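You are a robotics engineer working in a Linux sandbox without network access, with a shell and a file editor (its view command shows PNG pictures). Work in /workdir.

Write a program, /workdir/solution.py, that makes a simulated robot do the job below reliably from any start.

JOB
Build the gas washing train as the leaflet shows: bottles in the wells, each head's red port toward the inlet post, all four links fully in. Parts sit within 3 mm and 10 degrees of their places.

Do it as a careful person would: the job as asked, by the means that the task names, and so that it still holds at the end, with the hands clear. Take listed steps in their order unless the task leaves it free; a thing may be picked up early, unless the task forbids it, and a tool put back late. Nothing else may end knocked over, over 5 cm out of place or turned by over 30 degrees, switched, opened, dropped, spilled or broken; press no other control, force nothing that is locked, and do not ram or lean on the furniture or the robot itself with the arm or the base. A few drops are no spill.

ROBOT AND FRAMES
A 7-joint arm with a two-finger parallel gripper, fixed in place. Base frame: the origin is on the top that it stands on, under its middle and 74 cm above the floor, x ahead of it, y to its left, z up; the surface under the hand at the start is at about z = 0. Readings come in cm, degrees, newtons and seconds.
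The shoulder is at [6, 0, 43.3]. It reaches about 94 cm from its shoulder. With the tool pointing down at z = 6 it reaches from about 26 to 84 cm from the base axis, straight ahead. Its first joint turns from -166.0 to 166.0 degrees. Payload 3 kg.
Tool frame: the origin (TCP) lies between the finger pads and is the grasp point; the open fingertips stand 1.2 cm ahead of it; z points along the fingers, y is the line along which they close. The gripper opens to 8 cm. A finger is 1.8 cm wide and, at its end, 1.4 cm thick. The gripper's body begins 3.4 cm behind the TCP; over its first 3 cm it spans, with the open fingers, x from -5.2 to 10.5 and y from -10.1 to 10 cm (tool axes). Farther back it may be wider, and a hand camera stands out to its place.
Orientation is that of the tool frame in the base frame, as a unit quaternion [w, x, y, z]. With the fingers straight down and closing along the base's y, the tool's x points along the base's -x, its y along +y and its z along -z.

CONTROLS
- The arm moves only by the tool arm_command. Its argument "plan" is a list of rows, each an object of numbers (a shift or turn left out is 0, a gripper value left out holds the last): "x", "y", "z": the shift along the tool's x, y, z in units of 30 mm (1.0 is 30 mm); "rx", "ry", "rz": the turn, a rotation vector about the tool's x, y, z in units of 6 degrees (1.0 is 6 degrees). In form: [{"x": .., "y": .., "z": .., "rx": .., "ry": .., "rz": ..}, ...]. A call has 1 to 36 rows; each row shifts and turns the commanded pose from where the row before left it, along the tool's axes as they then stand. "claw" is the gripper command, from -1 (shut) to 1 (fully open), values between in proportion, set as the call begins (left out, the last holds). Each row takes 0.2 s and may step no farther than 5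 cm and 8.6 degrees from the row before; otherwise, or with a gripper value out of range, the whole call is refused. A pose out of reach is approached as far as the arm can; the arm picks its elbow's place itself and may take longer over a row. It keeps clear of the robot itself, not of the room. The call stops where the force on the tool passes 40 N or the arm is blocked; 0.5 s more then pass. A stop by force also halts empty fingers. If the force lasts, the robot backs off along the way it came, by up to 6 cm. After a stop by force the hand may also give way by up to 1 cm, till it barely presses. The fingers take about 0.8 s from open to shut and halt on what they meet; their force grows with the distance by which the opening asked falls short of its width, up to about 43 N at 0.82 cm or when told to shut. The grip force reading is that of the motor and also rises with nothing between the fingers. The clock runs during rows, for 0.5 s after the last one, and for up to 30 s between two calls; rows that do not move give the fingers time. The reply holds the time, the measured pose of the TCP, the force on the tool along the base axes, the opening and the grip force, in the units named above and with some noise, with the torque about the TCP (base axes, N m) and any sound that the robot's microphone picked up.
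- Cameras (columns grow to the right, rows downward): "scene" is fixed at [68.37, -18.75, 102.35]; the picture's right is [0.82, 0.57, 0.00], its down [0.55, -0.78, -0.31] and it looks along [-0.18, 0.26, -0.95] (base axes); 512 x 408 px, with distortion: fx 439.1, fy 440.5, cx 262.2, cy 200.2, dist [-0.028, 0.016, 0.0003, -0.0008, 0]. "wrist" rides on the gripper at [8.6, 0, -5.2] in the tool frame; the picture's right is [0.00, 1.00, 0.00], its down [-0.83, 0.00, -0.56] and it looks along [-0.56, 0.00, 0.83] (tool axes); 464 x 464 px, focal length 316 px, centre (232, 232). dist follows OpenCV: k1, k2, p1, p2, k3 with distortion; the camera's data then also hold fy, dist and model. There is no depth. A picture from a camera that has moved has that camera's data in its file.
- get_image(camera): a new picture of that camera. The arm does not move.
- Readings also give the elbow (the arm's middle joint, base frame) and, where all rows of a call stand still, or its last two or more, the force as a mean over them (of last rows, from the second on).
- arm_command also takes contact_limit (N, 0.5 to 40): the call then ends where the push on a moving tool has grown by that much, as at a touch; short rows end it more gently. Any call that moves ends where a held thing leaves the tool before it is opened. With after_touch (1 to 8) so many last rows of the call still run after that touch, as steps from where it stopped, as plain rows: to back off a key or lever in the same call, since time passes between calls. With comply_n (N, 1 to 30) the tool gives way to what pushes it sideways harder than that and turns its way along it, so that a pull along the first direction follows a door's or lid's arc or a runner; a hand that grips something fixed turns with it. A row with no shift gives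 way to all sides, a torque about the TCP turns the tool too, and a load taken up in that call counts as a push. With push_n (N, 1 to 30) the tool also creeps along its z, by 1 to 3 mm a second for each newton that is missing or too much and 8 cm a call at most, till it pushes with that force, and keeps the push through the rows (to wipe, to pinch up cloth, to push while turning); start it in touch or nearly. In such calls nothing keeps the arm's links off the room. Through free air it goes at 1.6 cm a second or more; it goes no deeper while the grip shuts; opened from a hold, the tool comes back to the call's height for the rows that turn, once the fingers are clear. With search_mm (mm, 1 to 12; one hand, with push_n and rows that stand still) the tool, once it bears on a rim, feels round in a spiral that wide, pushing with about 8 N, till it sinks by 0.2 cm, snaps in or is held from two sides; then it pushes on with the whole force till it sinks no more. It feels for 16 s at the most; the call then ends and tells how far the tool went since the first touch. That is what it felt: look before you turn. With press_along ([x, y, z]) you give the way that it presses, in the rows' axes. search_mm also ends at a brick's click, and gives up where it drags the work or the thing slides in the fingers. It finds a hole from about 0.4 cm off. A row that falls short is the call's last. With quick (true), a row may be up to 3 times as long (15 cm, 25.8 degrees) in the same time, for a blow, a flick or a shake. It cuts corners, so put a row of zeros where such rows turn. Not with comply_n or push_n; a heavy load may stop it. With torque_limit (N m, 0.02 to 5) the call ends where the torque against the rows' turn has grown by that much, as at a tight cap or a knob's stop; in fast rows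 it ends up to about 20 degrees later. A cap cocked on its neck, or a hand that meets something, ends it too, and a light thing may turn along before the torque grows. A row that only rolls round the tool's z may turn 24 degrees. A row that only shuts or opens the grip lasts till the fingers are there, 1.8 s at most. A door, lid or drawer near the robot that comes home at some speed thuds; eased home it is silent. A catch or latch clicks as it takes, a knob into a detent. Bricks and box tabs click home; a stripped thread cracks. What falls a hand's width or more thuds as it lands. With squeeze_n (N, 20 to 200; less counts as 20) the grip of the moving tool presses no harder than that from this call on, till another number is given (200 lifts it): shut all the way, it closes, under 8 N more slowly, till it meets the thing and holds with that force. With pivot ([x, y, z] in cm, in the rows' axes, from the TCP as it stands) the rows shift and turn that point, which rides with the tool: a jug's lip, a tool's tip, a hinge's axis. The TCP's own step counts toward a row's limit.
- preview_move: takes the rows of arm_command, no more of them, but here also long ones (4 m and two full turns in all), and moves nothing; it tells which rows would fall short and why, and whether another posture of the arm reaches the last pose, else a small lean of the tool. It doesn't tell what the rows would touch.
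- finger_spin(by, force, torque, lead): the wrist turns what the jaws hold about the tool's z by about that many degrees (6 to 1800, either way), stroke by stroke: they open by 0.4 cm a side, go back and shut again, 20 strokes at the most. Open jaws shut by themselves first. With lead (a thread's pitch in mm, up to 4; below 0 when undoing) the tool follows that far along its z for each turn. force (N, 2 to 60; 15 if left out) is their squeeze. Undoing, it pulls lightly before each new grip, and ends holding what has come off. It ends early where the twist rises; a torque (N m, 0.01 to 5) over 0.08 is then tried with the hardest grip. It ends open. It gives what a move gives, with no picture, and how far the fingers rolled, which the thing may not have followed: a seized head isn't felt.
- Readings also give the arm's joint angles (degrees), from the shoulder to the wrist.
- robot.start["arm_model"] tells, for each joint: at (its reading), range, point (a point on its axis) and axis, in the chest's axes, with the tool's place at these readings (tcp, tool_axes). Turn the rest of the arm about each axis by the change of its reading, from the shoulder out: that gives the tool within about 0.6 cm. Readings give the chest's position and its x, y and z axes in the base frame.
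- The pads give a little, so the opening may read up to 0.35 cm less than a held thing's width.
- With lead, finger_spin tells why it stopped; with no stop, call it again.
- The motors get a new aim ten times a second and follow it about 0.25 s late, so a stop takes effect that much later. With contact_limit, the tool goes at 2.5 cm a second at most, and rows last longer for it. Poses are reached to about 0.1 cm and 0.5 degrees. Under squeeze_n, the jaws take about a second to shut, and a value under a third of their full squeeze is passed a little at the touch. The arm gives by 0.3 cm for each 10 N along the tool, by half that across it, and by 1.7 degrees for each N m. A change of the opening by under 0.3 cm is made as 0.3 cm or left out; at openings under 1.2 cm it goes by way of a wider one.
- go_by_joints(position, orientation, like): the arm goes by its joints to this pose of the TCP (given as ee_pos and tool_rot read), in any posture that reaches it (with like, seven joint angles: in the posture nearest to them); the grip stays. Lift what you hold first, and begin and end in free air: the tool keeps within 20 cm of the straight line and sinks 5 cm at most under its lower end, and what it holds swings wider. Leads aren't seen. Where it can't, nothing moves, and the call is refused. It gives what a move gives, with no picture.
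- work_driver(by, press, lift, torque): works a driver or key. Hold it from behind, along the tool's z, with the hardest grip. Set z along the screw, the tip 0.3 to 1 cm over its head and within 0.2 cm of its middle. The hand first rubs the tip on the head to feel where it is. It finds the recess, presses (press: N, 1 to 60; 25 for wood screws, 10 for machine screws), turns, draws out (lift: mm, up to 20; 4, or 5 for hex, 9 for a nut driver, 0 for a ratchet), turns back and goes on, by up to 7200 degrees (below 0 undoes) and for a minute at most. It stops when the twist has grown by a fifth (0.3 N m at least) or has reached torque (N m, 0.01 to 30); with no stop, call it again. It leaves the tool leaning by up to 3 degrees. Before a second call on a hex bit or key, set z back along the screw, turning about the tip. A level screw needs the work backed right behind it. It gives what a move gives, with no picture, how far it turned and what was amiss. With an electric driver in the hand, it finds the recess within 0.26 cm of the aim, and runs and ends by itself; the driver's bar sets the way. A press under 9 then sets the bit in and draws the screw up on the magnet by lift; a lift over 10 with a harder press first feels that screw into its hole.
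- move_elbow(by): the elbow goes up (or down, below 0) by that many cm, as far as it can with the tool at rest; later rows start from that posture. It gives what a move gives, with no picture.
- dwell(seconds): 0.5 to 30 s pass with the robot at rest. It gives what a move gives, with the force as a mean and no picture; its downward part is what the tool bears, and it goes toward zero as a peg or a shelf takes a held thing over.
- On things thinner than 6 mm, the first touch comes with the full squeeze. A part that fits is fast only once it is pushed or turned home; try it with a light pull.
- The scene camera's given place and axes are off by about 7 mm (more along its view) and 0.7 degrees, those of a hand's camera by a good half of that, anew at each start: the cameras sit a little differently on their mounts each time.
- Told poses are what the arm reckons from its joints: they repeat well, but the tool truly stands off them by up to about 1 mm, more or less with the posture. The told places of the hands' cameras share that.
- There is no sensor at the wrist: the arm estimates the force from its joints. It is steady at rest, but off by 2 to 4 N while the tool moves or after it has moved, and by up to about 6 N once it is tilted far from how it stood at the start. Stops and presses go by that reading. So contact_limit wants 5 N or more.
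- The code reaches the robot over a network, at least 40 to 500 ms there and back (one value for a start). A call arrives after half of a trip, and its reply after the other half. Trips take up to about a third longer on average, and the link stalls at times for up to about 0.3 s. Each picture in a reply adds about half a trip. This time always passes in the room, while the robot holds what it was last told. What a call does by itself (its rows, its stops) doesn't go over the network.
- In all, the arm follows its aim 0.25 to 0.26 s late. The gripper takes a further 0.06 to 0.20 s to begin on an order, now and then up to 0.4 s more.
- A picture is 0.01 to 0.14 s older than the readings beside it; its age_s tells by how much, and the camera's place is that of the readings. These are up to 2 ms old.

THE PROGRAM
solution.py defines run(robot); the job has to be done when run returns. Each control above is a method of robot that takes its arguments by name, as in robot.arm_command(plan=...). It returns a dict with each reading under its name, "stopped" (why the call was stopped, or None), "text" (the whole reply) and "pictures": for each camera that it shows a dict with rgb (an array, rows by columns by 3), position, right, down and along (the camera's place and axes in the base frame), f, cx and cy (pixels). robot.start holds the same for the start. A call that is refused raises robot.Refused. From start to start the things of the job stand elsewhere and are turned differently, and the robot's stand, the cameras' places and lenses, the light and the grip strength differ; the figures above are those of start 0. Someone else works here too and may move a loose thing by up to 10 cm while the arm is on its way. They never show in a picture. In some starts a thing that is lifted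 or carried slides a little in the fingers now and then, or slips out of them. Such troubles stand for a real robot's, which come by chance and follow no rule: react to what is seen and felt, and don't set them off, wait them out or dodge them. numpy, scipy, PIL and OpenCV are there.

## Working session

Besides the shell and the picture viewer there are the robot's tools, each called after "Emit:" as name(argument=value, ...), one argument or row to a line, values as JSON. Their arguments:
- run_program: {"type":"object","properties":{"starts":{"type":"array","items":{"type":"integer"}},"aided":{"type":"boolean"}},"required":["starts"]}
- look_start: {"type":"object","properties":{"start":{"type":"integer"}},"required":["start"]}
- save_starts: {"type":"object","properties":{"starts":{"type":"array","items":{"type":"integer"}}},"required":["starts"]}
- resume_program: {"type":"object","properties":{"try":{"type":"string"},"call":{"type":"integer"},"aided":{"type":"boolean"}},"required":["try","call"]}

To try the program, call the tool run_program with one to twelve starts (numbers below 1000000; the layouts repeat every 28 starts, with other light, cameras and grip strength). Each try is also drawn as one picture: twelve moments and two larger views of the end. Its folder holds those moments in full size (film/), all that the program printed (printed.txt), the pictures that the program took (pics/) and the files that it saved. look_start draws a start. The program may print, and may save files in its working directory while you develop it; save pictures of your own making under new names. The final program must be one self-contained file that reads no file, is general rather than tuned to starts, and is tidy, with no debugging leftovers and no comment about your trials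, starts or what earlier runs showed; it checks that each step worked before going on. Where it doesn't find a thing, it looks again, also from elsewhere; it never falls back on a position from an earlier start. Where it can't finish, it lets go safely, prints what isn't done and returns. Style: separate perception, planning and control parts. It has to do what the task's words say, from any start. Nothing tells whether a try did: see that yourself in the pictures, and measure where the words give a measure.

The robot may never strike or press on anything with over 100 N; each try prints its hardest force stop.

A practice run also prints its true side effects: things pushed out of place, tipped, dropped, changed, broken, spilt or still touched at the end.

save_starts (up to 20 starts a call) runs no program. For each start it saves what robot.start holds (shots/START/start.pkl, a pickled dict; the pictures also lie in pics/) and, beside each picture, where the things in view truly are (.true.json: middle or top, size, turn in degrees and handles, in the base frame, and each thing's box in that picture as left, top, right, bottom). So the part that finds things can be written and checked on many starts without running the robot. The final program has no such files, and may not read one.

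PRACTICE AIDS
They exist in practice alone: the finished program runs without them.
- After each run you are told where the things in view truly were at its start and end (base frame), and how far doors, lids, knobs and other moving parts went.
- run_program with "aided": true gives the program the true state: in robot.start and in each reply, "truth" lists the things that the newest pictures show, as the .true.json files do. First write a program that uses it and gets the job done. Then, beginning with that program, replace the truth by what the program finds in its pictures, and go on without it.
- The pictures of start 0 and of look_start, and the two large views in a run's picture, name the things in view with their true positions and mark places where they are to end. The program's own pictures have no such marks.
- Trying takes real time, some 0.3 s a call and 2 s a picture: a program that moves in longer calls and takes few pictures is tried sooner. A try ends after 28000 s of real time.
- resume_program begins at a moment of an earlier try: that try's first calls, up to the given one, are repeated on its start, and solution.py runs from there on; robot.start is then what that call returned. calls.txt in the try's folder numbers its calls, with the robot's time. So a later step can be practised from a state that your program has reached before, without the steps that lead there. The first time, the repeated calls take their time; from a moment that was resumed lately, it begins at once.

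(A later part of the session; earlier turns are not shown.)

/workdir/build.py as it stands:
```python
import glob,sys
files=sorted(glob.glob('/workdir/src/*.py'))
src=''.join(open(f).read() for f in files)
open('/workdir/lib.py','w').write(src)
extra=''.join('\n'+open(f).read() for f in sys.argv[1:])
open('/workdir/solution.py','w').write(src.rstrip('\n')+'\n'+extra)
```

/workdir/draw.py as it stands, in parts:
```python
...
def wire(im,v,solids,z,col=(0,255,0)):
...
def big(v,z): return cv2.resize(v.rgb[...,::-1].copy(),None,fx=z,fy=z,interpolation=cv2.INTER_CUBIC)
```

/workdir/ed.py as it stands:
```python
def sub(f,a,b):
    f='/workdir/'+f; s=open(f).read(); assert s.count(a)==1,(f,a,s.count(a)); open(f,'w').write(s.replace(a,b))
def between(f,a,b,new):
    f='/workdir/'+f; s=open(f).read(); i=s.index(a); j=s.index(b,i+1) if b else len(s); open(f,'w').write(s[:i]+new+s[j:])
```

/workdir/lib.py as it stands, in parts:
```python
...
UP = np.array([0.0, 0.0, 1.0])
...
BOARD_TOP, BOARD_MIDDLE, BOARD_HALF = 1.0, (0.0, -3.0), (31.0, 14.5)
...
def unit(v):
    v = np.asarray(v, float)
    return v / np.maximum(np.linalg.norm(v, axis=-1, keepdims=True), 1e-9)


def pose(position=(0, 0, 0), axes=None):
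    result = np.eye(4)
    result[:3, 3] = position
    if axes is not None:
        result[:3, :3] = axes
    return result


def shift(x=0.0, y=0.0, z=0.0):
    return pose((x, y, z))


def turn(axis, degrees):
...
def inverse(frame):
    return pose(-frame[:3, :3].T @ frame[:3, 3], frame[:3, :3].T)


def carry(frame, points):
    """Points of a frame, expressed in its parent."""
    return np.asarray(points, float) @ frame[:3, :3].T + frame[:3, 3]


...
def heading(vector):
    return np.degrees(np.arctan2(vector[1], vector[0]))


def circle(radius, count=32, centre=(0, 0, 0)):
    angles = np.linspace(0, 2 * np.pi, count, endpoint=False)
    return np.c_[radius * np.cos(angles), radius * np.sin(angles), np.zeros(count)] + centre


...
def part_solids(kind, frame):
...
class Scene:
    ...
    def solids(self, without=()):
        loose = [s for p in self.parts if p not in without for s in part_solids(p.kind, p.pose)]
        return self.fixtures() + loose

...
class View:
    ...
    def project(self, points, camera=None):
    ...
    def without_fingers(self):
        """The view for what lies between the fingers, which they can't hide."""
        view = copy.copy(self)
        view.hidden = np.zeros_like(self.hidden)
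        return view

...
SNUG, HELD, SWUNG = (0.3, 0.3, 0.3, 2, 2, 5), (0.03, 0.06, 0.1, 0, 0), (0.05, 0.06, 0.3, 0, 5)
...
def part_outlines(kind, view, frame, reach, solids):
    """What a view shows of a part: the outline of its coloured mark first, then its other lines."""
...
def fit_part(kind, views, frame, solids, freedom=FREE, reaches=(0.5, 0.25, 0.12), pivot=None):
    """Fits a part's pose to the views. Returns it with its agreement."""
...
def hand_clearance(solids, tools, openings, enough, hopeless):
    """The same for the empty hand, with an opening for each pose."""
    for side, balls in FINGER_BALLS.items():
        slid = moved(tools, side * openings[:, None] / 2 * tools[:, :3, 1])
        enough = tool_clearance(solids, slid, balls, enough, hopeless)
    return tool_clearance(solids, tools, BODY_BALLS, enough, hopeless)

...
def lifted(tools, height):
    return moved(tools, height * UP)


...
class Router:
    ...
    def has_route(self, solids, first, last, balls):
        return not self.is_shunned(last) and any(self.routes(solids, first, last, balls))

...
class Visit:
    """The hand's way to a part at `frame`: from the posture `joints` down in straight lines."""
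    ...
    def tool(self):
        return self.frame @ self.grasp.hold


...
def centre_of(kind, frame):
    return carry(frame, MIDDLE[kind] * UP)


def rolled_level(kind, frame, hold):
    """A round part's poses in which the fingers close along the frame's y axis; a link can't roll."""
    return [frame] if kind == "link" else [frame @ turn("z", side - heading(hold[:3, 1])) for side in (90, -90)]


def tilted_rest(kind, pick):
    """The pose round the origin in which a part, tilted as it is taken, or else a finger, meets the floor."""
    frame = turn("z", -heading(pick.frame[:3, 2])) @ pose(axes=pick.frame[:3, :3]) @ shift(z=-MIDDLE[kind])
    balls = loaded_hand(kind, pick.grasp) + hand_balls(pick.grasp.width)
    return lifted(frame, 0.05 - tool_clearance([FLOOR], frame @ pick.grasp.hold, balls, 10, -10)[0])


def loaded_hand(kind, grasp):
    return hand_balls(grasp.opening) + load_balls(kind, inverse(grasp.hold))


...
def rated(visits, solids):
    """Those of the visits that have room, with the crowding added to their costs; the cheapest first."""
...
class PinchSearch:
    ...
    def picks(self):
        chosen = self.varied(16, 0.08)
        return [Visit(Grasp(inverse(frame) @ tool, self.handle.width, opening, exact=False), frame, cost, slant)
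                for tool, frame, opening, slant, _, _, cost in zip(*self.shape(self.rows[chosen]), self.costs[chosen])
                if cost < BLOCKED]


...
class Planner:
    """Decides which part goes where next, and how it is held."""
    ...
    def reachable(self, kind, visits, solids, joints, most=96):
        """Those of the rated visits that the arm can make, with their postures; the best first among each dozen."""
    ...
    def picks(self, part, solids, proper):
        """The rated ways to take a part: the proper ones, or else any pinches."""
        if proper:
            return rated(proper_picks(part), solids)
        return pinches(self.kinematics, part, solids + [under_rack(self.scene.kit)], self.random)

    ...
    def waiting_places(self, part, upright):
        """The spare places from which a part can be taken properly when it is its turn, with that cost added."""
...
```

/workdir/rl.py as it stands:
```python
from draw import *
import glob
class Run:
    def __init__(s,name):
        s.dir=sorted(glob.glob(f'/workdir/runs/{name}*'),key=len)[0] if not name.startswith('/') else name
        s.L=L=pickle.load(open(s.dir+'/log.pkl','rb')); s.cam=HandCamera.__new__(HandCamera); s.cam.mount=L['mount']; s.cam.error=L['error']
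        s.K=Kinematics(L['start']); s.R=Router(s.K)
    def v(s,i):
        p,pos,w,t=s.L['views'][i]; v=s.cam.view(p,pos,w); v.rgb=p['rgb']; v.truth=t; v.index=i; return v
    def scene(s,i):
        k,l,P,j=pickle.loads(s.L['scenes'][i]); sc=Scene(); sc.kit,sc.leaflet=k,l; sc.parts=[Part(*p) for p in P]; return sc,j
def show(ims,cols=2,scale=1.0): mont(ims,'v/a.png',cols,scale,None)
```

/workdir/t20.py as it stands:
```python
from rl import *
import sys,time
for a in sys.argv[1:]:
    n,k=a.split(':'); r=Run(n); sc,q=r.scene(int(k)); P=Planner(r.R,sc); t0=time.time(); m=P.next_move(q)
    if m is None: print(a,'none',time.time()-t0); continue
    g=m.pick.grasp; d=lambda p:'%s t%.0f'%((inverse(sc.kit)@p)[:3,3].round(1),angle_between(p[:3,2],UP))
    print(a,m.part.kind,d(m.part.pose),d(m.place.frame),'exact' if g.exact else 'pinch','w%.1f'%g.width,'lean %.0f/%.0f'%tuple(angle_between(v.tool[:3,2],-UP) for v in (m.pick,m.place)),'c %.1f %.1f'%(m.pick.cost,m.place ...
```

```bash
cd /workdir && cat > t45.py <<'E'
from rl import *
import sys,time
np.set_printoptions(precision=2,suppress=True)
r=Run(sys.argv[1]); sc,q=r.scene(int(sys.argv[2])); K,R=r.K,r.R; p=[p for p in sc.parts if not p.seated][0]
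sol=sc.solids(without=[p]); P=Planner(R,sc); V=P.picks(p,sol,False); G=P.waiting_places(p,False); print(len(G),[ (carry(inverse(sc.kit),f[:3,3]).round(1).tolist(),round(c,1)) for f,c in sorted(G,key=lambda g:g[1])[:5]])
for v in list(P.reachable(p.kind,V,sol,q))[:2]:
    g=v.grasp; print('pick',v.cost,(inverse(sc.kit)@v.frame).round(2),g.hold.round(2),g.opening)
    t=tilted_rest('link',v); print('tilted',t.round(2))
    for nm,goals in (('flat',G),('tilt',[(shift(*centre_of('link',f)[:2],BOARD_TOP)@turn('z',heading(f[:3,2]))@t,c) for f,c in G])):
        W=rated([Visit(g,*x) for x in goals],sol); X=list(P.reachable('link',W,sol,v.joints)); print(nm,len(W),len(X),[R.has_route(sol,v.joints,x.joints,loaded_hand('link',g)) for x in X[:4]])
        T=goals[0][0]@g.hold; print('  floor room',[hand_clearance([s for s in sol if s.floor],T[None],np.array([o]),np.array([3.]),-3) for o in (g.width,g.opening)])
E
python3 t45.py 026_start125 14
```

```text
50 [([-22.6, -9.0, 1.6], np.float64(1.5)), ([-22.6, -9.0, 1.6], np.float64(1.5)), ([-26.5, -9.8, 1.6], np.float64(1.5)), ([-26.5, -9.8, 1.6], np.float64(1.5)), ([-26.8, -14.5, 1.6], np.float64(1.5))]
pick 10.728350483476536 [[ 0.    0.   -1.   32.93]
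 [ 1.    0.    0.    7.76]
 [ 0.   -1.   -0.    1.64]
 [ 0.    0.    0.    1.  ]] [[ 0.   -1.   -0.   -1.9 ]
 [-0.41 -0.    0.91 -0.45]
 [-0.91 -0.   -0.41  0.34]
 [ 0.    0.    0.    1.  ]] 4.527646959792565
tilted [[ 0.   -0.    1.   -2.3 ]
 [-1.   -0.    0.   -0.  ]
 [ 0.   -1.   -0.    1.12]
 [ 0.    0.    0.    1.  ]]
flat 0 0 []
  floor room [array([-5.3]), array([-5.3])]
tilt 0 0 []
  floor room [array([0.03]), array([0.02])]
pick 11.546896689185083 [[-0.14 -0.   -0.99 32.7 ]
 [ 0.99 -0.   -0.14  7.59]
 [-0.   -1.    0.    1.64]
 [ 0.    0.    0.    1.  ]] [[-0.   -1.    0.   -1.9 ]
 [-0.38  0.    0.92 -0.3 ]
 [-0.92 -0.   -0.38  0.29]
 [ 0.    0.    0.    1.  ]] 3.809950042265787
tilted [[ 0.    0.    1.   -2.3 ]
 [-1.    0.   -0.    0.  ]
 [-0.   -1.    0.    1.26]
 [ 0.    0.    0.    1.  ]]
flat 0 0 []
  floor room [array([-5.2]), array([-5.2])]
tilt 0 0 []
  floor room [array([0.02]), array([0.02])]
```

```bash
cd /workdir && cat > p1.py <<'E'
from ed import *
between('src/c5_plan.py','        if not grasp.exact:\n            tilted','        visits = self.reachable(part.kind, rated([Visit(grasp','''        if not grasp.exact:
            tilted = lifted(tilted_rest(part.kind, pick), self.scene.kit[2, 3] + BOARD_TOP)
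            hanging = [(shift(*centre_of(part.kind, frame)[:2]) @ turn("z", heading(frame[:3, 2])) @ tilted, cost + 2.5)
                       for frame, cost in goals if not part.upright]
            goals = hanging + [(rolled, cost) for frame, cost in goals
                               for rolled in rolled_level(part.kind, frame, grasp.hold)]
''')
E
python3 p1.py; python3 build.py; python3 t20.py 026_start125:14; grep -B22 -A12 "did not go in" runs/026_start113/dev.txt | cut -c1-175
```

```text
026_start125:14 link [31.5  7.5  1.6] t90 [-21.5 -12.2   2.1] t90 pinch w0.6 lean 24/24 c 10.7 5.2 [  13.   72.   -4.   60.   -5.   17. -163.] [-11.  14.   2. 161.  69.  25.  12.] 22s
 397.6 #170   seat at (5.65 -0.11 2.20 t0.0 y-45.0)
 402.0 #173   held v47 [0.67 0.37] d [ 0.    0.06 -0.  ] rot [-0.  0. -0.]  w 3.08
 406.1 #175   stop: stopped in row 5: the force on the tool changed by as much as was aske F [-0.2, 0.0, 2.4] w 3.08 at [60.51, 13.26, 11.97]
 423.6 #176   FEEL [60.73 12.95 11.89]
 425.0 #177   stop: stopped in row 2: the force on the tool changed by as much as was aske F [2.2, -0.7, 3.9] w 3.08 at [60.68, 12.91, 11.93]
 425.0 #177   home False off [ 0.25 -0.37  2.55] F [ 2.2 -0.7  3.9]
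 426.9 #179   held v48 [0.67 0.3 ] d [ 0.01 -0.07  0.01] rot [ 0. -0.  0.]  w 3.08
 426.9 #179    ring [ 0.06 -0.11  0.  ]
 426.9 #179   seat at (5.66 -0.11 2.20 t0.0 y-45.0)
 431.4 #182   held v49 [0.59 0.3 ] d [-0.01  0.01  0.  ] rot [0. 0. 0.]  w 3.08
 435.3 #184   stop: stopped in row 5: the force on the tool changed by as much as was aske F [0.2, -1.4, 3.1] w 3.08 at [60.28, 13.28, 12.02]
 452.6 #185   FEEL [60.54 13.62 12.  ]
 454.0 #186   stop: stopped in row 2: the force on the tool changed by as much as was aske F [-1.1, -1.7, 4.7] w 3.08 at [60.57, 13.53, 12.01]
 454.0 #186   home False off [0.17 0.3  2.62] F [-1.1 -1.7  4.7]
 455.8 #188   held v50 [0.74 0.33] d [ 0.01 -0.   -0.  ] rot [ 0. -0.  0.]  w 3.08
 455.8 #188    ring [ 0.02 -0.09  0.  ]
 455.8 #188   seat at (5.62 -0.09 2.20 t0.0 y-45.0)
 460.2 #191   held v51 [0.67 0.22] d [0.   0.02 0.  ] rot [ 0. -0.  0.]  w 3.08
 463.9 #193   stop: stopped in row 4: the force on the tool changed by as much as was aske F [-0.3, -0.4, 2.7] w 3.08 at [60.31, 13.36, 11.99]
 481.4 #194   FEEL [60.43 13.08 11.94]
 482.8 #195   stop: stopped in row 2: the force on the tool changed by as much as was aske F [0.4, -2.0, 3.7] w 3.08 at [60.48, 13.05, 11.93]
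 482.8 #195   home False off [ 0.11 -0.21  2.53] F [ 0.4 -2.   3.7]
 484.6 #196 TROUBLE the bottle did not go in
 491.8 #201   held v52 [0.56 0.26] d [ 0.01 -0.05  0.  ] rot [-0. -0. -0.]  w 3.06
 495.5 #203   held v53 [0.56 0.22] d [ 0.   -0.04  0.  ] rot [ 0. -0.  0.]  w 3.06
 505.1 #208   confirm v54 bottle  [0.09 0.44] d [-0.03 -0.08  0.  ] (-18.03 -7.58 1.00 t0.0 y-53.7) 
 505.1 #208   forget bottle (-18.00 -7.50 1.00 t0.0 y-60.0)
 505.1 #208 TROUBLE a bottle is not where it should be
 515.4 #214 STOCK 58 views; missing []
 515.4 #214     head (23.48 -12.28 11.40 t0.0 y25.5) level
 515.4 #214     head (23.49 -6.10 11.40 t0.0 y-42.0) level
 515.4 #214     head (23.48 0.09 11.40 t0.0 y13.2) level
 515.4 #214     head (23.51 6.36 11.40 t0.0 y-18.3) level
 515.4 #214     link (6.00 -7.51 1.00 t0.0 y91.0) level
 515.4 #214     link (11.98 8.87 1.00 t0.0 y30.4) level
```

```bash
cd /workdir && grep -B32 "397.6 #170   seat" runs/026_start113/dev.txt | grep -v "    \(head\|link\)" | cut -c1-175 | tail -12; cat > t46.py <<'E'
from rl import *
r=Run('026_start113'); ims=[]
for e in r.L['events']:
    if e[0]=='held' and e[1] in (46,47,51,53):
        v=r.v(e[1]); im=big(v,1.3); wire(im,v,part_solids('bottle',e[4]),1.3); ims.append(im)
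show(ims,2)
E
python3 t46.py
```

```text
 328.7 #139   POSTURE [23, 1, 13, 163, -18, 37, -6] got [8, 2, 27, 163, -19, 37, -6]
 352.1 #149   forget bottle (-26.65 -3.78 2.60 t90.0 y-60.0)
 364.6 #155 STOCK 44 views; missing []
 364.6 #155     bottle (-4.50 -15.58 1.00 t0.0 y-10.1) level
 364.6 #155     bottle (-0.81 11.53 1.42 t79.5 y89.8) 
 364.6 #155     bottle (-26.62 -3.60 2.50 t89.9 y-58.6) 
 364.6 #155 MOVE 4 bottle (-26.62 -3.60 2.50 t89.9 y-58.6) SEAT (5.60 0.00 2.20 t0.0 y-45.0)  w3.2 lean 48/42 cost 1.4 0.9 cpu 3
 375.4 #159   confirm v44 bottle  [0.82 0.62] d [ 0.11 -0.01  0.  ] (-26.55 -3.64 2.50 t89.9 y-58.1) 
 379.6 #161   confirm v45 bottle  [0.82 0.5 ] d [ 0.13 -0.03  0.  ] (-26.53 -3.67 2.51 t89.9 y-140.0) 
 397.6 #170   held v46 [0.74 0.33] d [ 0.13 -0.02  0.1 ] rot [-0.   11.34 -0.  ]  w 3.08
 397.6 #170    ring [ 0.05 -0.11  0.  ]
 397.6 #170   seat at (5.65 -0.11 2.20 t0.0 y-45.0)
```

View /workdir/v/a.png

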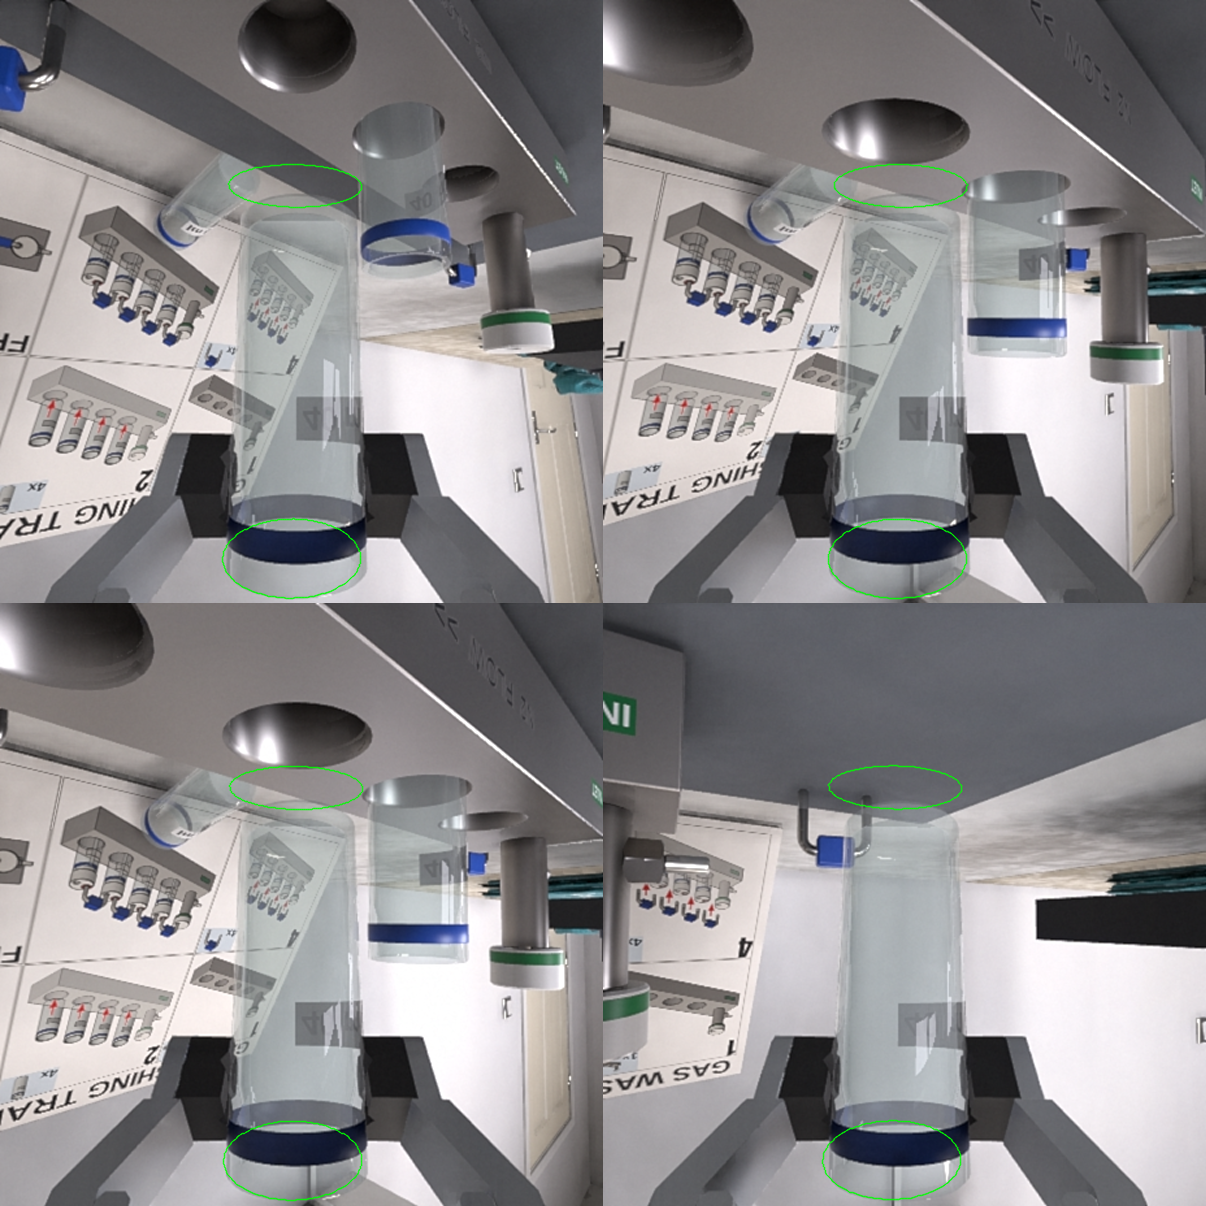

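```bash
cd /workdir && cat > t47.py <<'E'
from rl import *
import sys
np.set_printoptions(precision=2,suppress=True)
r=Run('026_start113'); ims=[]
e=[e for e in r.L['events'] if e[0]=='held' and e[1]==46][0]
view=r.v(46).without_fingers(); frame=e[3]; kind='bottle'
across = view.tool[:3, 1]; level = unit(np.cross(across, UP)); pivot = pose(view.tool[:3, 3], np.c_[level, across, np.cross(level, across)])
for fr,slide,lean in [(HELD,s,0) for s in (0,.3,.6,.9)]+[(SWUNG,0,l) for l in (0,-7,7,-15,15)]:
    guess = pivot @ shift(z=-slide) @ turn("y", lean) @ inverse(pivot) @ frame
    o,(m,l)=fit_part(kind,[view],guess,[],(*fr,0),pivot=pivot); d=inverse(pivot)@o@inverse(frame)@pivot
    print(slide,lean,'%.2f %.2f'%(m,l),d[:3,3],Rotation.from_matrix(d[:3,:3]).as_rotvec(degrees=True))
    if (fr,slide,lean) in ((HELD,0,0),(HELD,.3,0)):
        v=r.v(46); im=big(v,1.5); wire(im,v,part_solids('bottle',o),1.5)
        for ol in part_outlines(kind,view,o,.25,[]):
            for x in ol.pixels: cv2.circle(im,tuple(np.rint(x*1.5).astype(int)),2,(0,0,255),-1)
            for x in view.project(carry(o,ol.points)): cv2.circle(im,tuple(np.rint(x*1.5).astype(int)),1,(0,255,255),-1)
        ims.append(im[150:,200:500])
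show(ims,2,1.5)
E
python3 t47.py; grep -h "held v" runs/02[016]*/dev.txt | awk '{for(i=1;i<=NF;i++) if($i=="rot") print $0}' | python3 -c "
import sys,re
for l in sys.stdin:
    r=[float(x) for x in re.search(r'rot \[([^\]]*)\]',l).group(1).split()]
    if max(map(abs,r))>3: print(l.strip()[:150])
"
```

```text
0 0 0.37 0.35 [ 0.01  0.03 -0.02] [ 0. -0.  0.]
0.3 0 0.03 0.28 [-0.02  0.02 -0.21] [ 0. -0.  0.]
0.6 0 0.03 0.55 [ 0.01  0.08 -0.65] [ 0. -0.  0.]
0.9 0 0.07 0.65 [-0.01  0.07 -0.67] [ 0. -0.  0.]
0 0 0.33 0.45 [ 0.07  0.04 -0.01] [-0.    0.43  0.  ]
0 -7 0.33 0.48 [0.04 0.03 0.02] [ 0.   -2.85 -0.  ]
0 7 0.60 0.35 [ 0.05  0.06 -0.07] [-0.    5.93  0.  ]
0 -15 0.17 0.27 [0.   0.05 0.06] [ -0.   -12.49   0.  ]
0 15 0.63 0.35 [-0.03  0.01 -0.16] [-0.   10.18  0.  ]
431.3 #216   held v58 [0.83 0.4 ] d [-0.01 -0.   -0.05] rot [-0.   0.  -4.6] ERR[-0.01 -0.09  0.11] tt0 w 3.29
309.2 #209   held v55 [0.83 0.43] d [0.01 0.01 0.3 ] rot [ 0.01 -0.   -5.3 ] ERR[-0.01 -0.    0.12] tt1 w 3.3
293.8 #145   held v40 [0.79 0.22] d [-0.01  0.01  0.06] rot [-0.03 -0.    7.08] ERR[ 0.07  0.1  -0.04] tt0 w 3.29
300.6 #149   held v41 [0.79 0.38] d [ 0.    0.03 -0.08] rot [ 0.   -0.   -4.84] ERR[-0.01  0.12 -0.03] tt0 w 3.29
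542.7 #208   held v58 [0.83 0.4 ] d [-0.    0.   -0.02] rot [ 0.01 -0.    3.33] ERR[-0.02 -0.01  0.05] tt0 w 3.32
262.0 #158   held v43 [0.8  0.19] d [ 0.   -0.04 -0.05] rot [ 0.01 -0.   -5.26] ERR[-0.01 -0.03  0.06] tt0 w 3.34
294.4 #180   held v48 [0.83 0.34] d [-0.01 -0.02  0.02] rot [-0.    0.    3.07] ERR[-0.15  0.11 -0.02] tt0 w 3.31
332.4 #206   held v54 [0.83 0.56] d [-0.01  0.    0.03] rot [-0.63 -0.    3.01] ERR[-0.1   0.02 -0.14] tt1 w 3.31
194.3 #104   held v34 [0.7  0.27] d [0.04 0.01 0.07] rot [ 0.    5.36 -0.  ] ERR[ 0.1  -0.07 -0.09] tt1 w 3.07
329.4 #176   held v50 [0.79 0.11] d [ 0.   -0.   -0.06] rot [ 0.01  0.   -4.12] ERR[-0.05 -0.1  -0.02] tt0 w 3.32
722.5 #434   held v112 [0.83 0.37] d [-0.01 -0.01 -0.03] rot [-0.   0.  -3.1] ERR[ 0.02  0.02 -0.01] tt0 w 3.32
397.6 #170   held v46 [0.74 0.33] d [ 0.13 -0.02  0.1 ] rot [-0.   11.34 -0.  ]  w 3.08
344.6 #172   held v47 [0.75 0.35] d [-0.   -0.01  0.03] rot [-0.   3.3 -0. ]  w 3.07
432.4 #219   held v58 [0.73 0.  ] d [-0.41  0.07  0.22] rot [ -0.   -16.63   0.  ]  w 3.12
565.0 #312   held v83 [0.83 0.31] d [-0.02 -0.01  0.06] rot [ 0.01 -0.    3.61]  w 3.31
```

View /workdir/v/a.png

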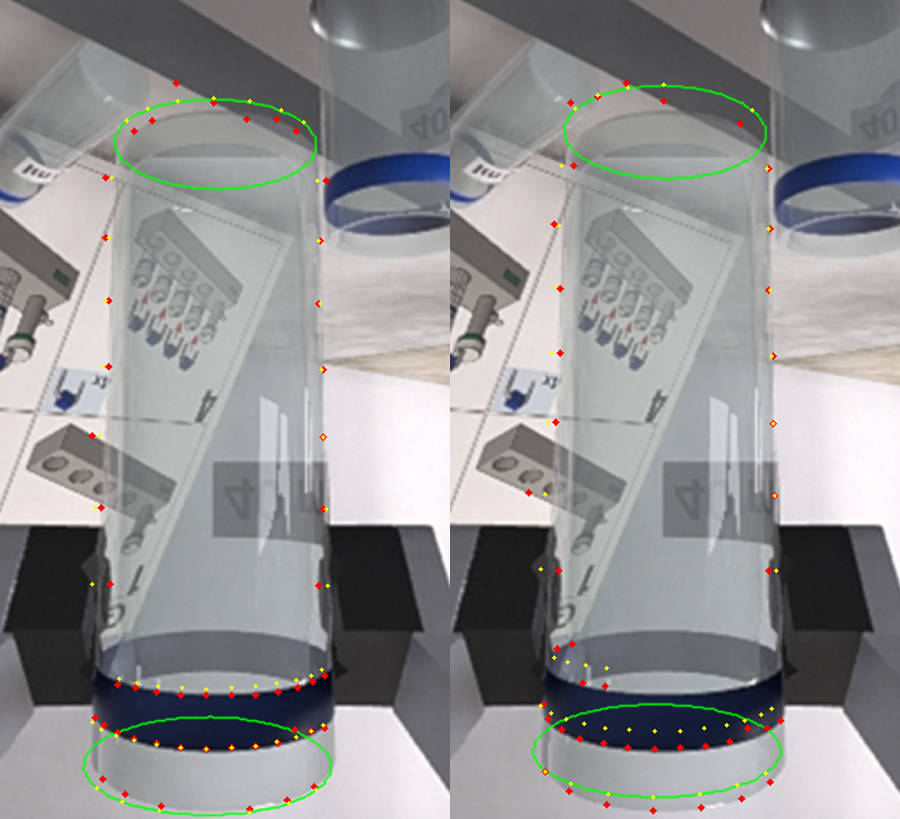

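```bash
cd /workdir && grep -l "432.4 #219" runs/02*/dev.txt; grep -B8 -A12 "432.4 #219" runs/026_start91/dev.txt runs/026_start85/dev.txt runs/026_start86/dev.txt -h | grep -v "    \(head\|link\)"| cut -c1-170; echo; grep -B4 -A3 "TROUBLE a bottle is not\|TROUBLE the hand met\|TROUBLE something unk" runs/026_start{85,91,101}/dev.txt -h | grep -v "    \(head\|link\)\|POSTURE" | cut -c1-170
```

```text
runs/026_start85/dev.txt
 400.9 #202     bottle (-4.49 -15.59 1.00 t0.0 y-7.8) level
 400.9 #202     bottle (-25.42 -9.13 2.56 t90.1 y150.1) 
 400.9 #202 MOVE 6 bottle (-25.42 -9.13 2.56 t90.1 y150.1) PARK (-0.00 9.00 1.00 t0.0 y150.0)  w3.2 lean 32/58 cost 1.0 2.0 cpu 7
 413.3 #206   confirm v56 bottle  [0.9  0.41] d [0.01 0.01 0.  ] (-25.40 -9.12 2.56 t90.1 y150.1) 
 416.9 #208   confirm v57 bottle HIDDEN [0.81 0.  ] d [-0.07  0.05  0.  ] (-25.45 -9.01 2.54 t90.0 y-120.3) 
 432.4 #219   held v58 [0.73 0.  ] d [-0.41  0.07  0.22] rot [ -0.   -16.63   0.  ]  w 3.12
 435.4 #221   held v59 [0.73 0.  ] d [ 0.01  0.03 -0.01] rot [-0.  0.  0.]  w 3.12
 443.4 #226   confirm v60 bottle HIDDEN [0. 0.] d [0. 0. 0.] (-0.00 9.00 1.00 t0.0 y150.0) 
 443.4 #226 MOVE 7 bottle (-0.00 9.00 1.00 t0.0 y150.0) SEAT (-5.60 0.00 2.20 t0.0 y-15.0)  w3.2 lean 0/0 cost 0.3 0.1 cpu 1
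 449.4 #230   confirm v61 bottle  [0.21 0.  ] d [ 0.07 -0.18  0.  ] (0.07 8.82 1.00 t0.0 y149.2) 
 449.4 #230   forget bottle (-0.00 9.00 1.00 t0.0 y150.0)
 449.4 #230 TROUBLE a bottle is not where it should be
 457.1 #236 STOCK 65 views; missing []

 443.4 #226   confirm v60 bottle HIDDEN [0. 0.] d [0. 0. 0.] (-0.00 9.00 1.00 t0.0 y150.0) 
 443.4 #226 MOVE 7 bottle (-0.00 9.00 1.00 t0.0 y150.0) SEAT (-5.60 0.00 2.20 t0.0 y-15.0)  w3.2 lean 0/0 cost 0.3 0.1 cpu 1
 449.4 #230   confirm v61 bottle  [0.21 0.  ] d [ 0.07 -0.18  0.  ] (0.07 8.82 1.00 t0.0 y149.2) 
 449.4 #230   forget bottle (-0.00 9.00 1.00 t0.0 y150.0)
 449.4 #230 TROUBLE a bottle is not where it should be
 457.1 #236 STOCK 65 views; missing []
--
 263.3 #124   confirm v38 bottle  [0.86 0.  ] d [-0.07  0.1   0.  ] (11.10 0.01 2.20 t0.0 y161.4) 
 263.3 #124 MOVE 4 bottle (-32.32 -14.79 1.74 t93.2 y-0.8) PARK (-26.65 -14.72 2.60 t90.0 y150.0) PINCH w3.2 lean 27/30 cost 2.7 1.7 cpu 7
 276.5 #127   confirm v39 bottle  [0.12 0.46] d [-0.06 -0.02  0.  ] (-32.35 -14.82 1.74 t93.2 y-0.6) 
 276.5 #127   forget bottle (-32.32 -14.79 1.74 t93.2 y-0.8)
 276.5 #127 TROUBLE a bottle is not where it should be
 286.9 #133   forget bottle (-32.39 -14.82 1.62 t92.4 y-0.9)
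 306.6 #142 STOCK 46 views; missing []
--
 397.6 #179   confirm v54 bottle  [0.88 0.34] d [-0.01  0.03  0.  ] (-23.68 -6.74 2.61 t89.9 y-178.9) 
 402.4 #181   stop: stopped in row 6: the force on the tool changed by as much as was aske F [2.5, -0.9, -1.5] w 4.33 at [24.92, -25.92, 3.18]
 405.2 #182   stop: stopped in row 8: the force on the tool changed by as much as was aske F [1.2, 0.8, -2.0] w 4.33 at [24.93, -25.95, 3.18]
 405.2 #182   forget bottle (-23.56 -6.76 2.61 t89.9 y179.8)
 405.2 #182 TROUBLE the hand met something on its way to the bottle
 421.7 #193   forget bottle (-23.57 -6.73 2.62 t91.1 y89.5)
 433.4 #199 STOCK 61 views; missing []
--
 341.1 #169   home True off [0.05 0.08 0.04] F [ 0.3 -0.3  0.9]
 344.2 #172   confirm v48 bottle  [0.86 0.  ] d [-0.    0.07  0.  ] (-0.09 -0.02 2.20 t0.0 y22.2) 
 344.2 #172 MOVE 5 bottle (-5.37 11.07 1.00 t0.0 y-3.0) SEAT (-5.60 0.00 2.20 t0.0 y15.0)  w3.2 lean 0/0 cost 0.0 0.1 cpu 1
 348.0 #175   confirm v49 bottle  [0.86 0.  ] d [-0.    0.13  0.  ] (-5.37 11.20 1.00 t0.0 y-7.6) 
 348.0 #175 TROUBLE something unknown is in the way
 355.8 #181 STOCK 53 views; missing []
```

```bash
cd /workdir; ls; wc -l src/*.py
```

```text
base.py
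build.py
dev.py
dev.txt
draw.py
ed.py
exp1.py
exp10.py
exp11.py
exp2.py
exp3.py
exp4.py
exp5.py
exp6.py
exp7.py
exp8.py
exp9.py
geo.py
lg.sh
lib.py
m0.npy
meas.py
mont.py
o1.txt
o2.txt
old
p1.py
pics
rl.py
runs
scenes
shots
slides.py
solution.py
src
src_v015
src_v021
src_v024
start0
summ.py
t1.py
t10.py
t11.py
t12.py
t13.py
t14.py
t15.py
t16.py
t17.py
t18.py
t19.py
t2.py
t20.py
t21.py
t22.py
t23.py
t24.py
t25.py
t26.py
t27.py
t28.py
t29.py
t3.py
t30.py
t31.py
t32.py
t33.py
t34.py
t35.py
t36.py
t37.py
t38.py
t39.py
t4.py
t40.py
t41.py
t42.py
t43.py
t44.py
t45.py
t46.py
t47.py
t5.py
t6.py
t7.py
t8.py
t9.py
truth.py
up.py
v
   146 src/a1_model.py
   172 src/a2_solids.py
   184 src/b1_view.py
   157 src/b2_fit.py
   413 src/b3_parts.py
   134 src/c1_kin.py
    60 src/c2_world.py
   107 src/c3_path.py
   294 src/c4_grasp.py
   227 src/c5_plan.py
   104 src/d1_arm.py
   209 src/d2_look.py
   245 src/d3_work.py
  2452 total
```

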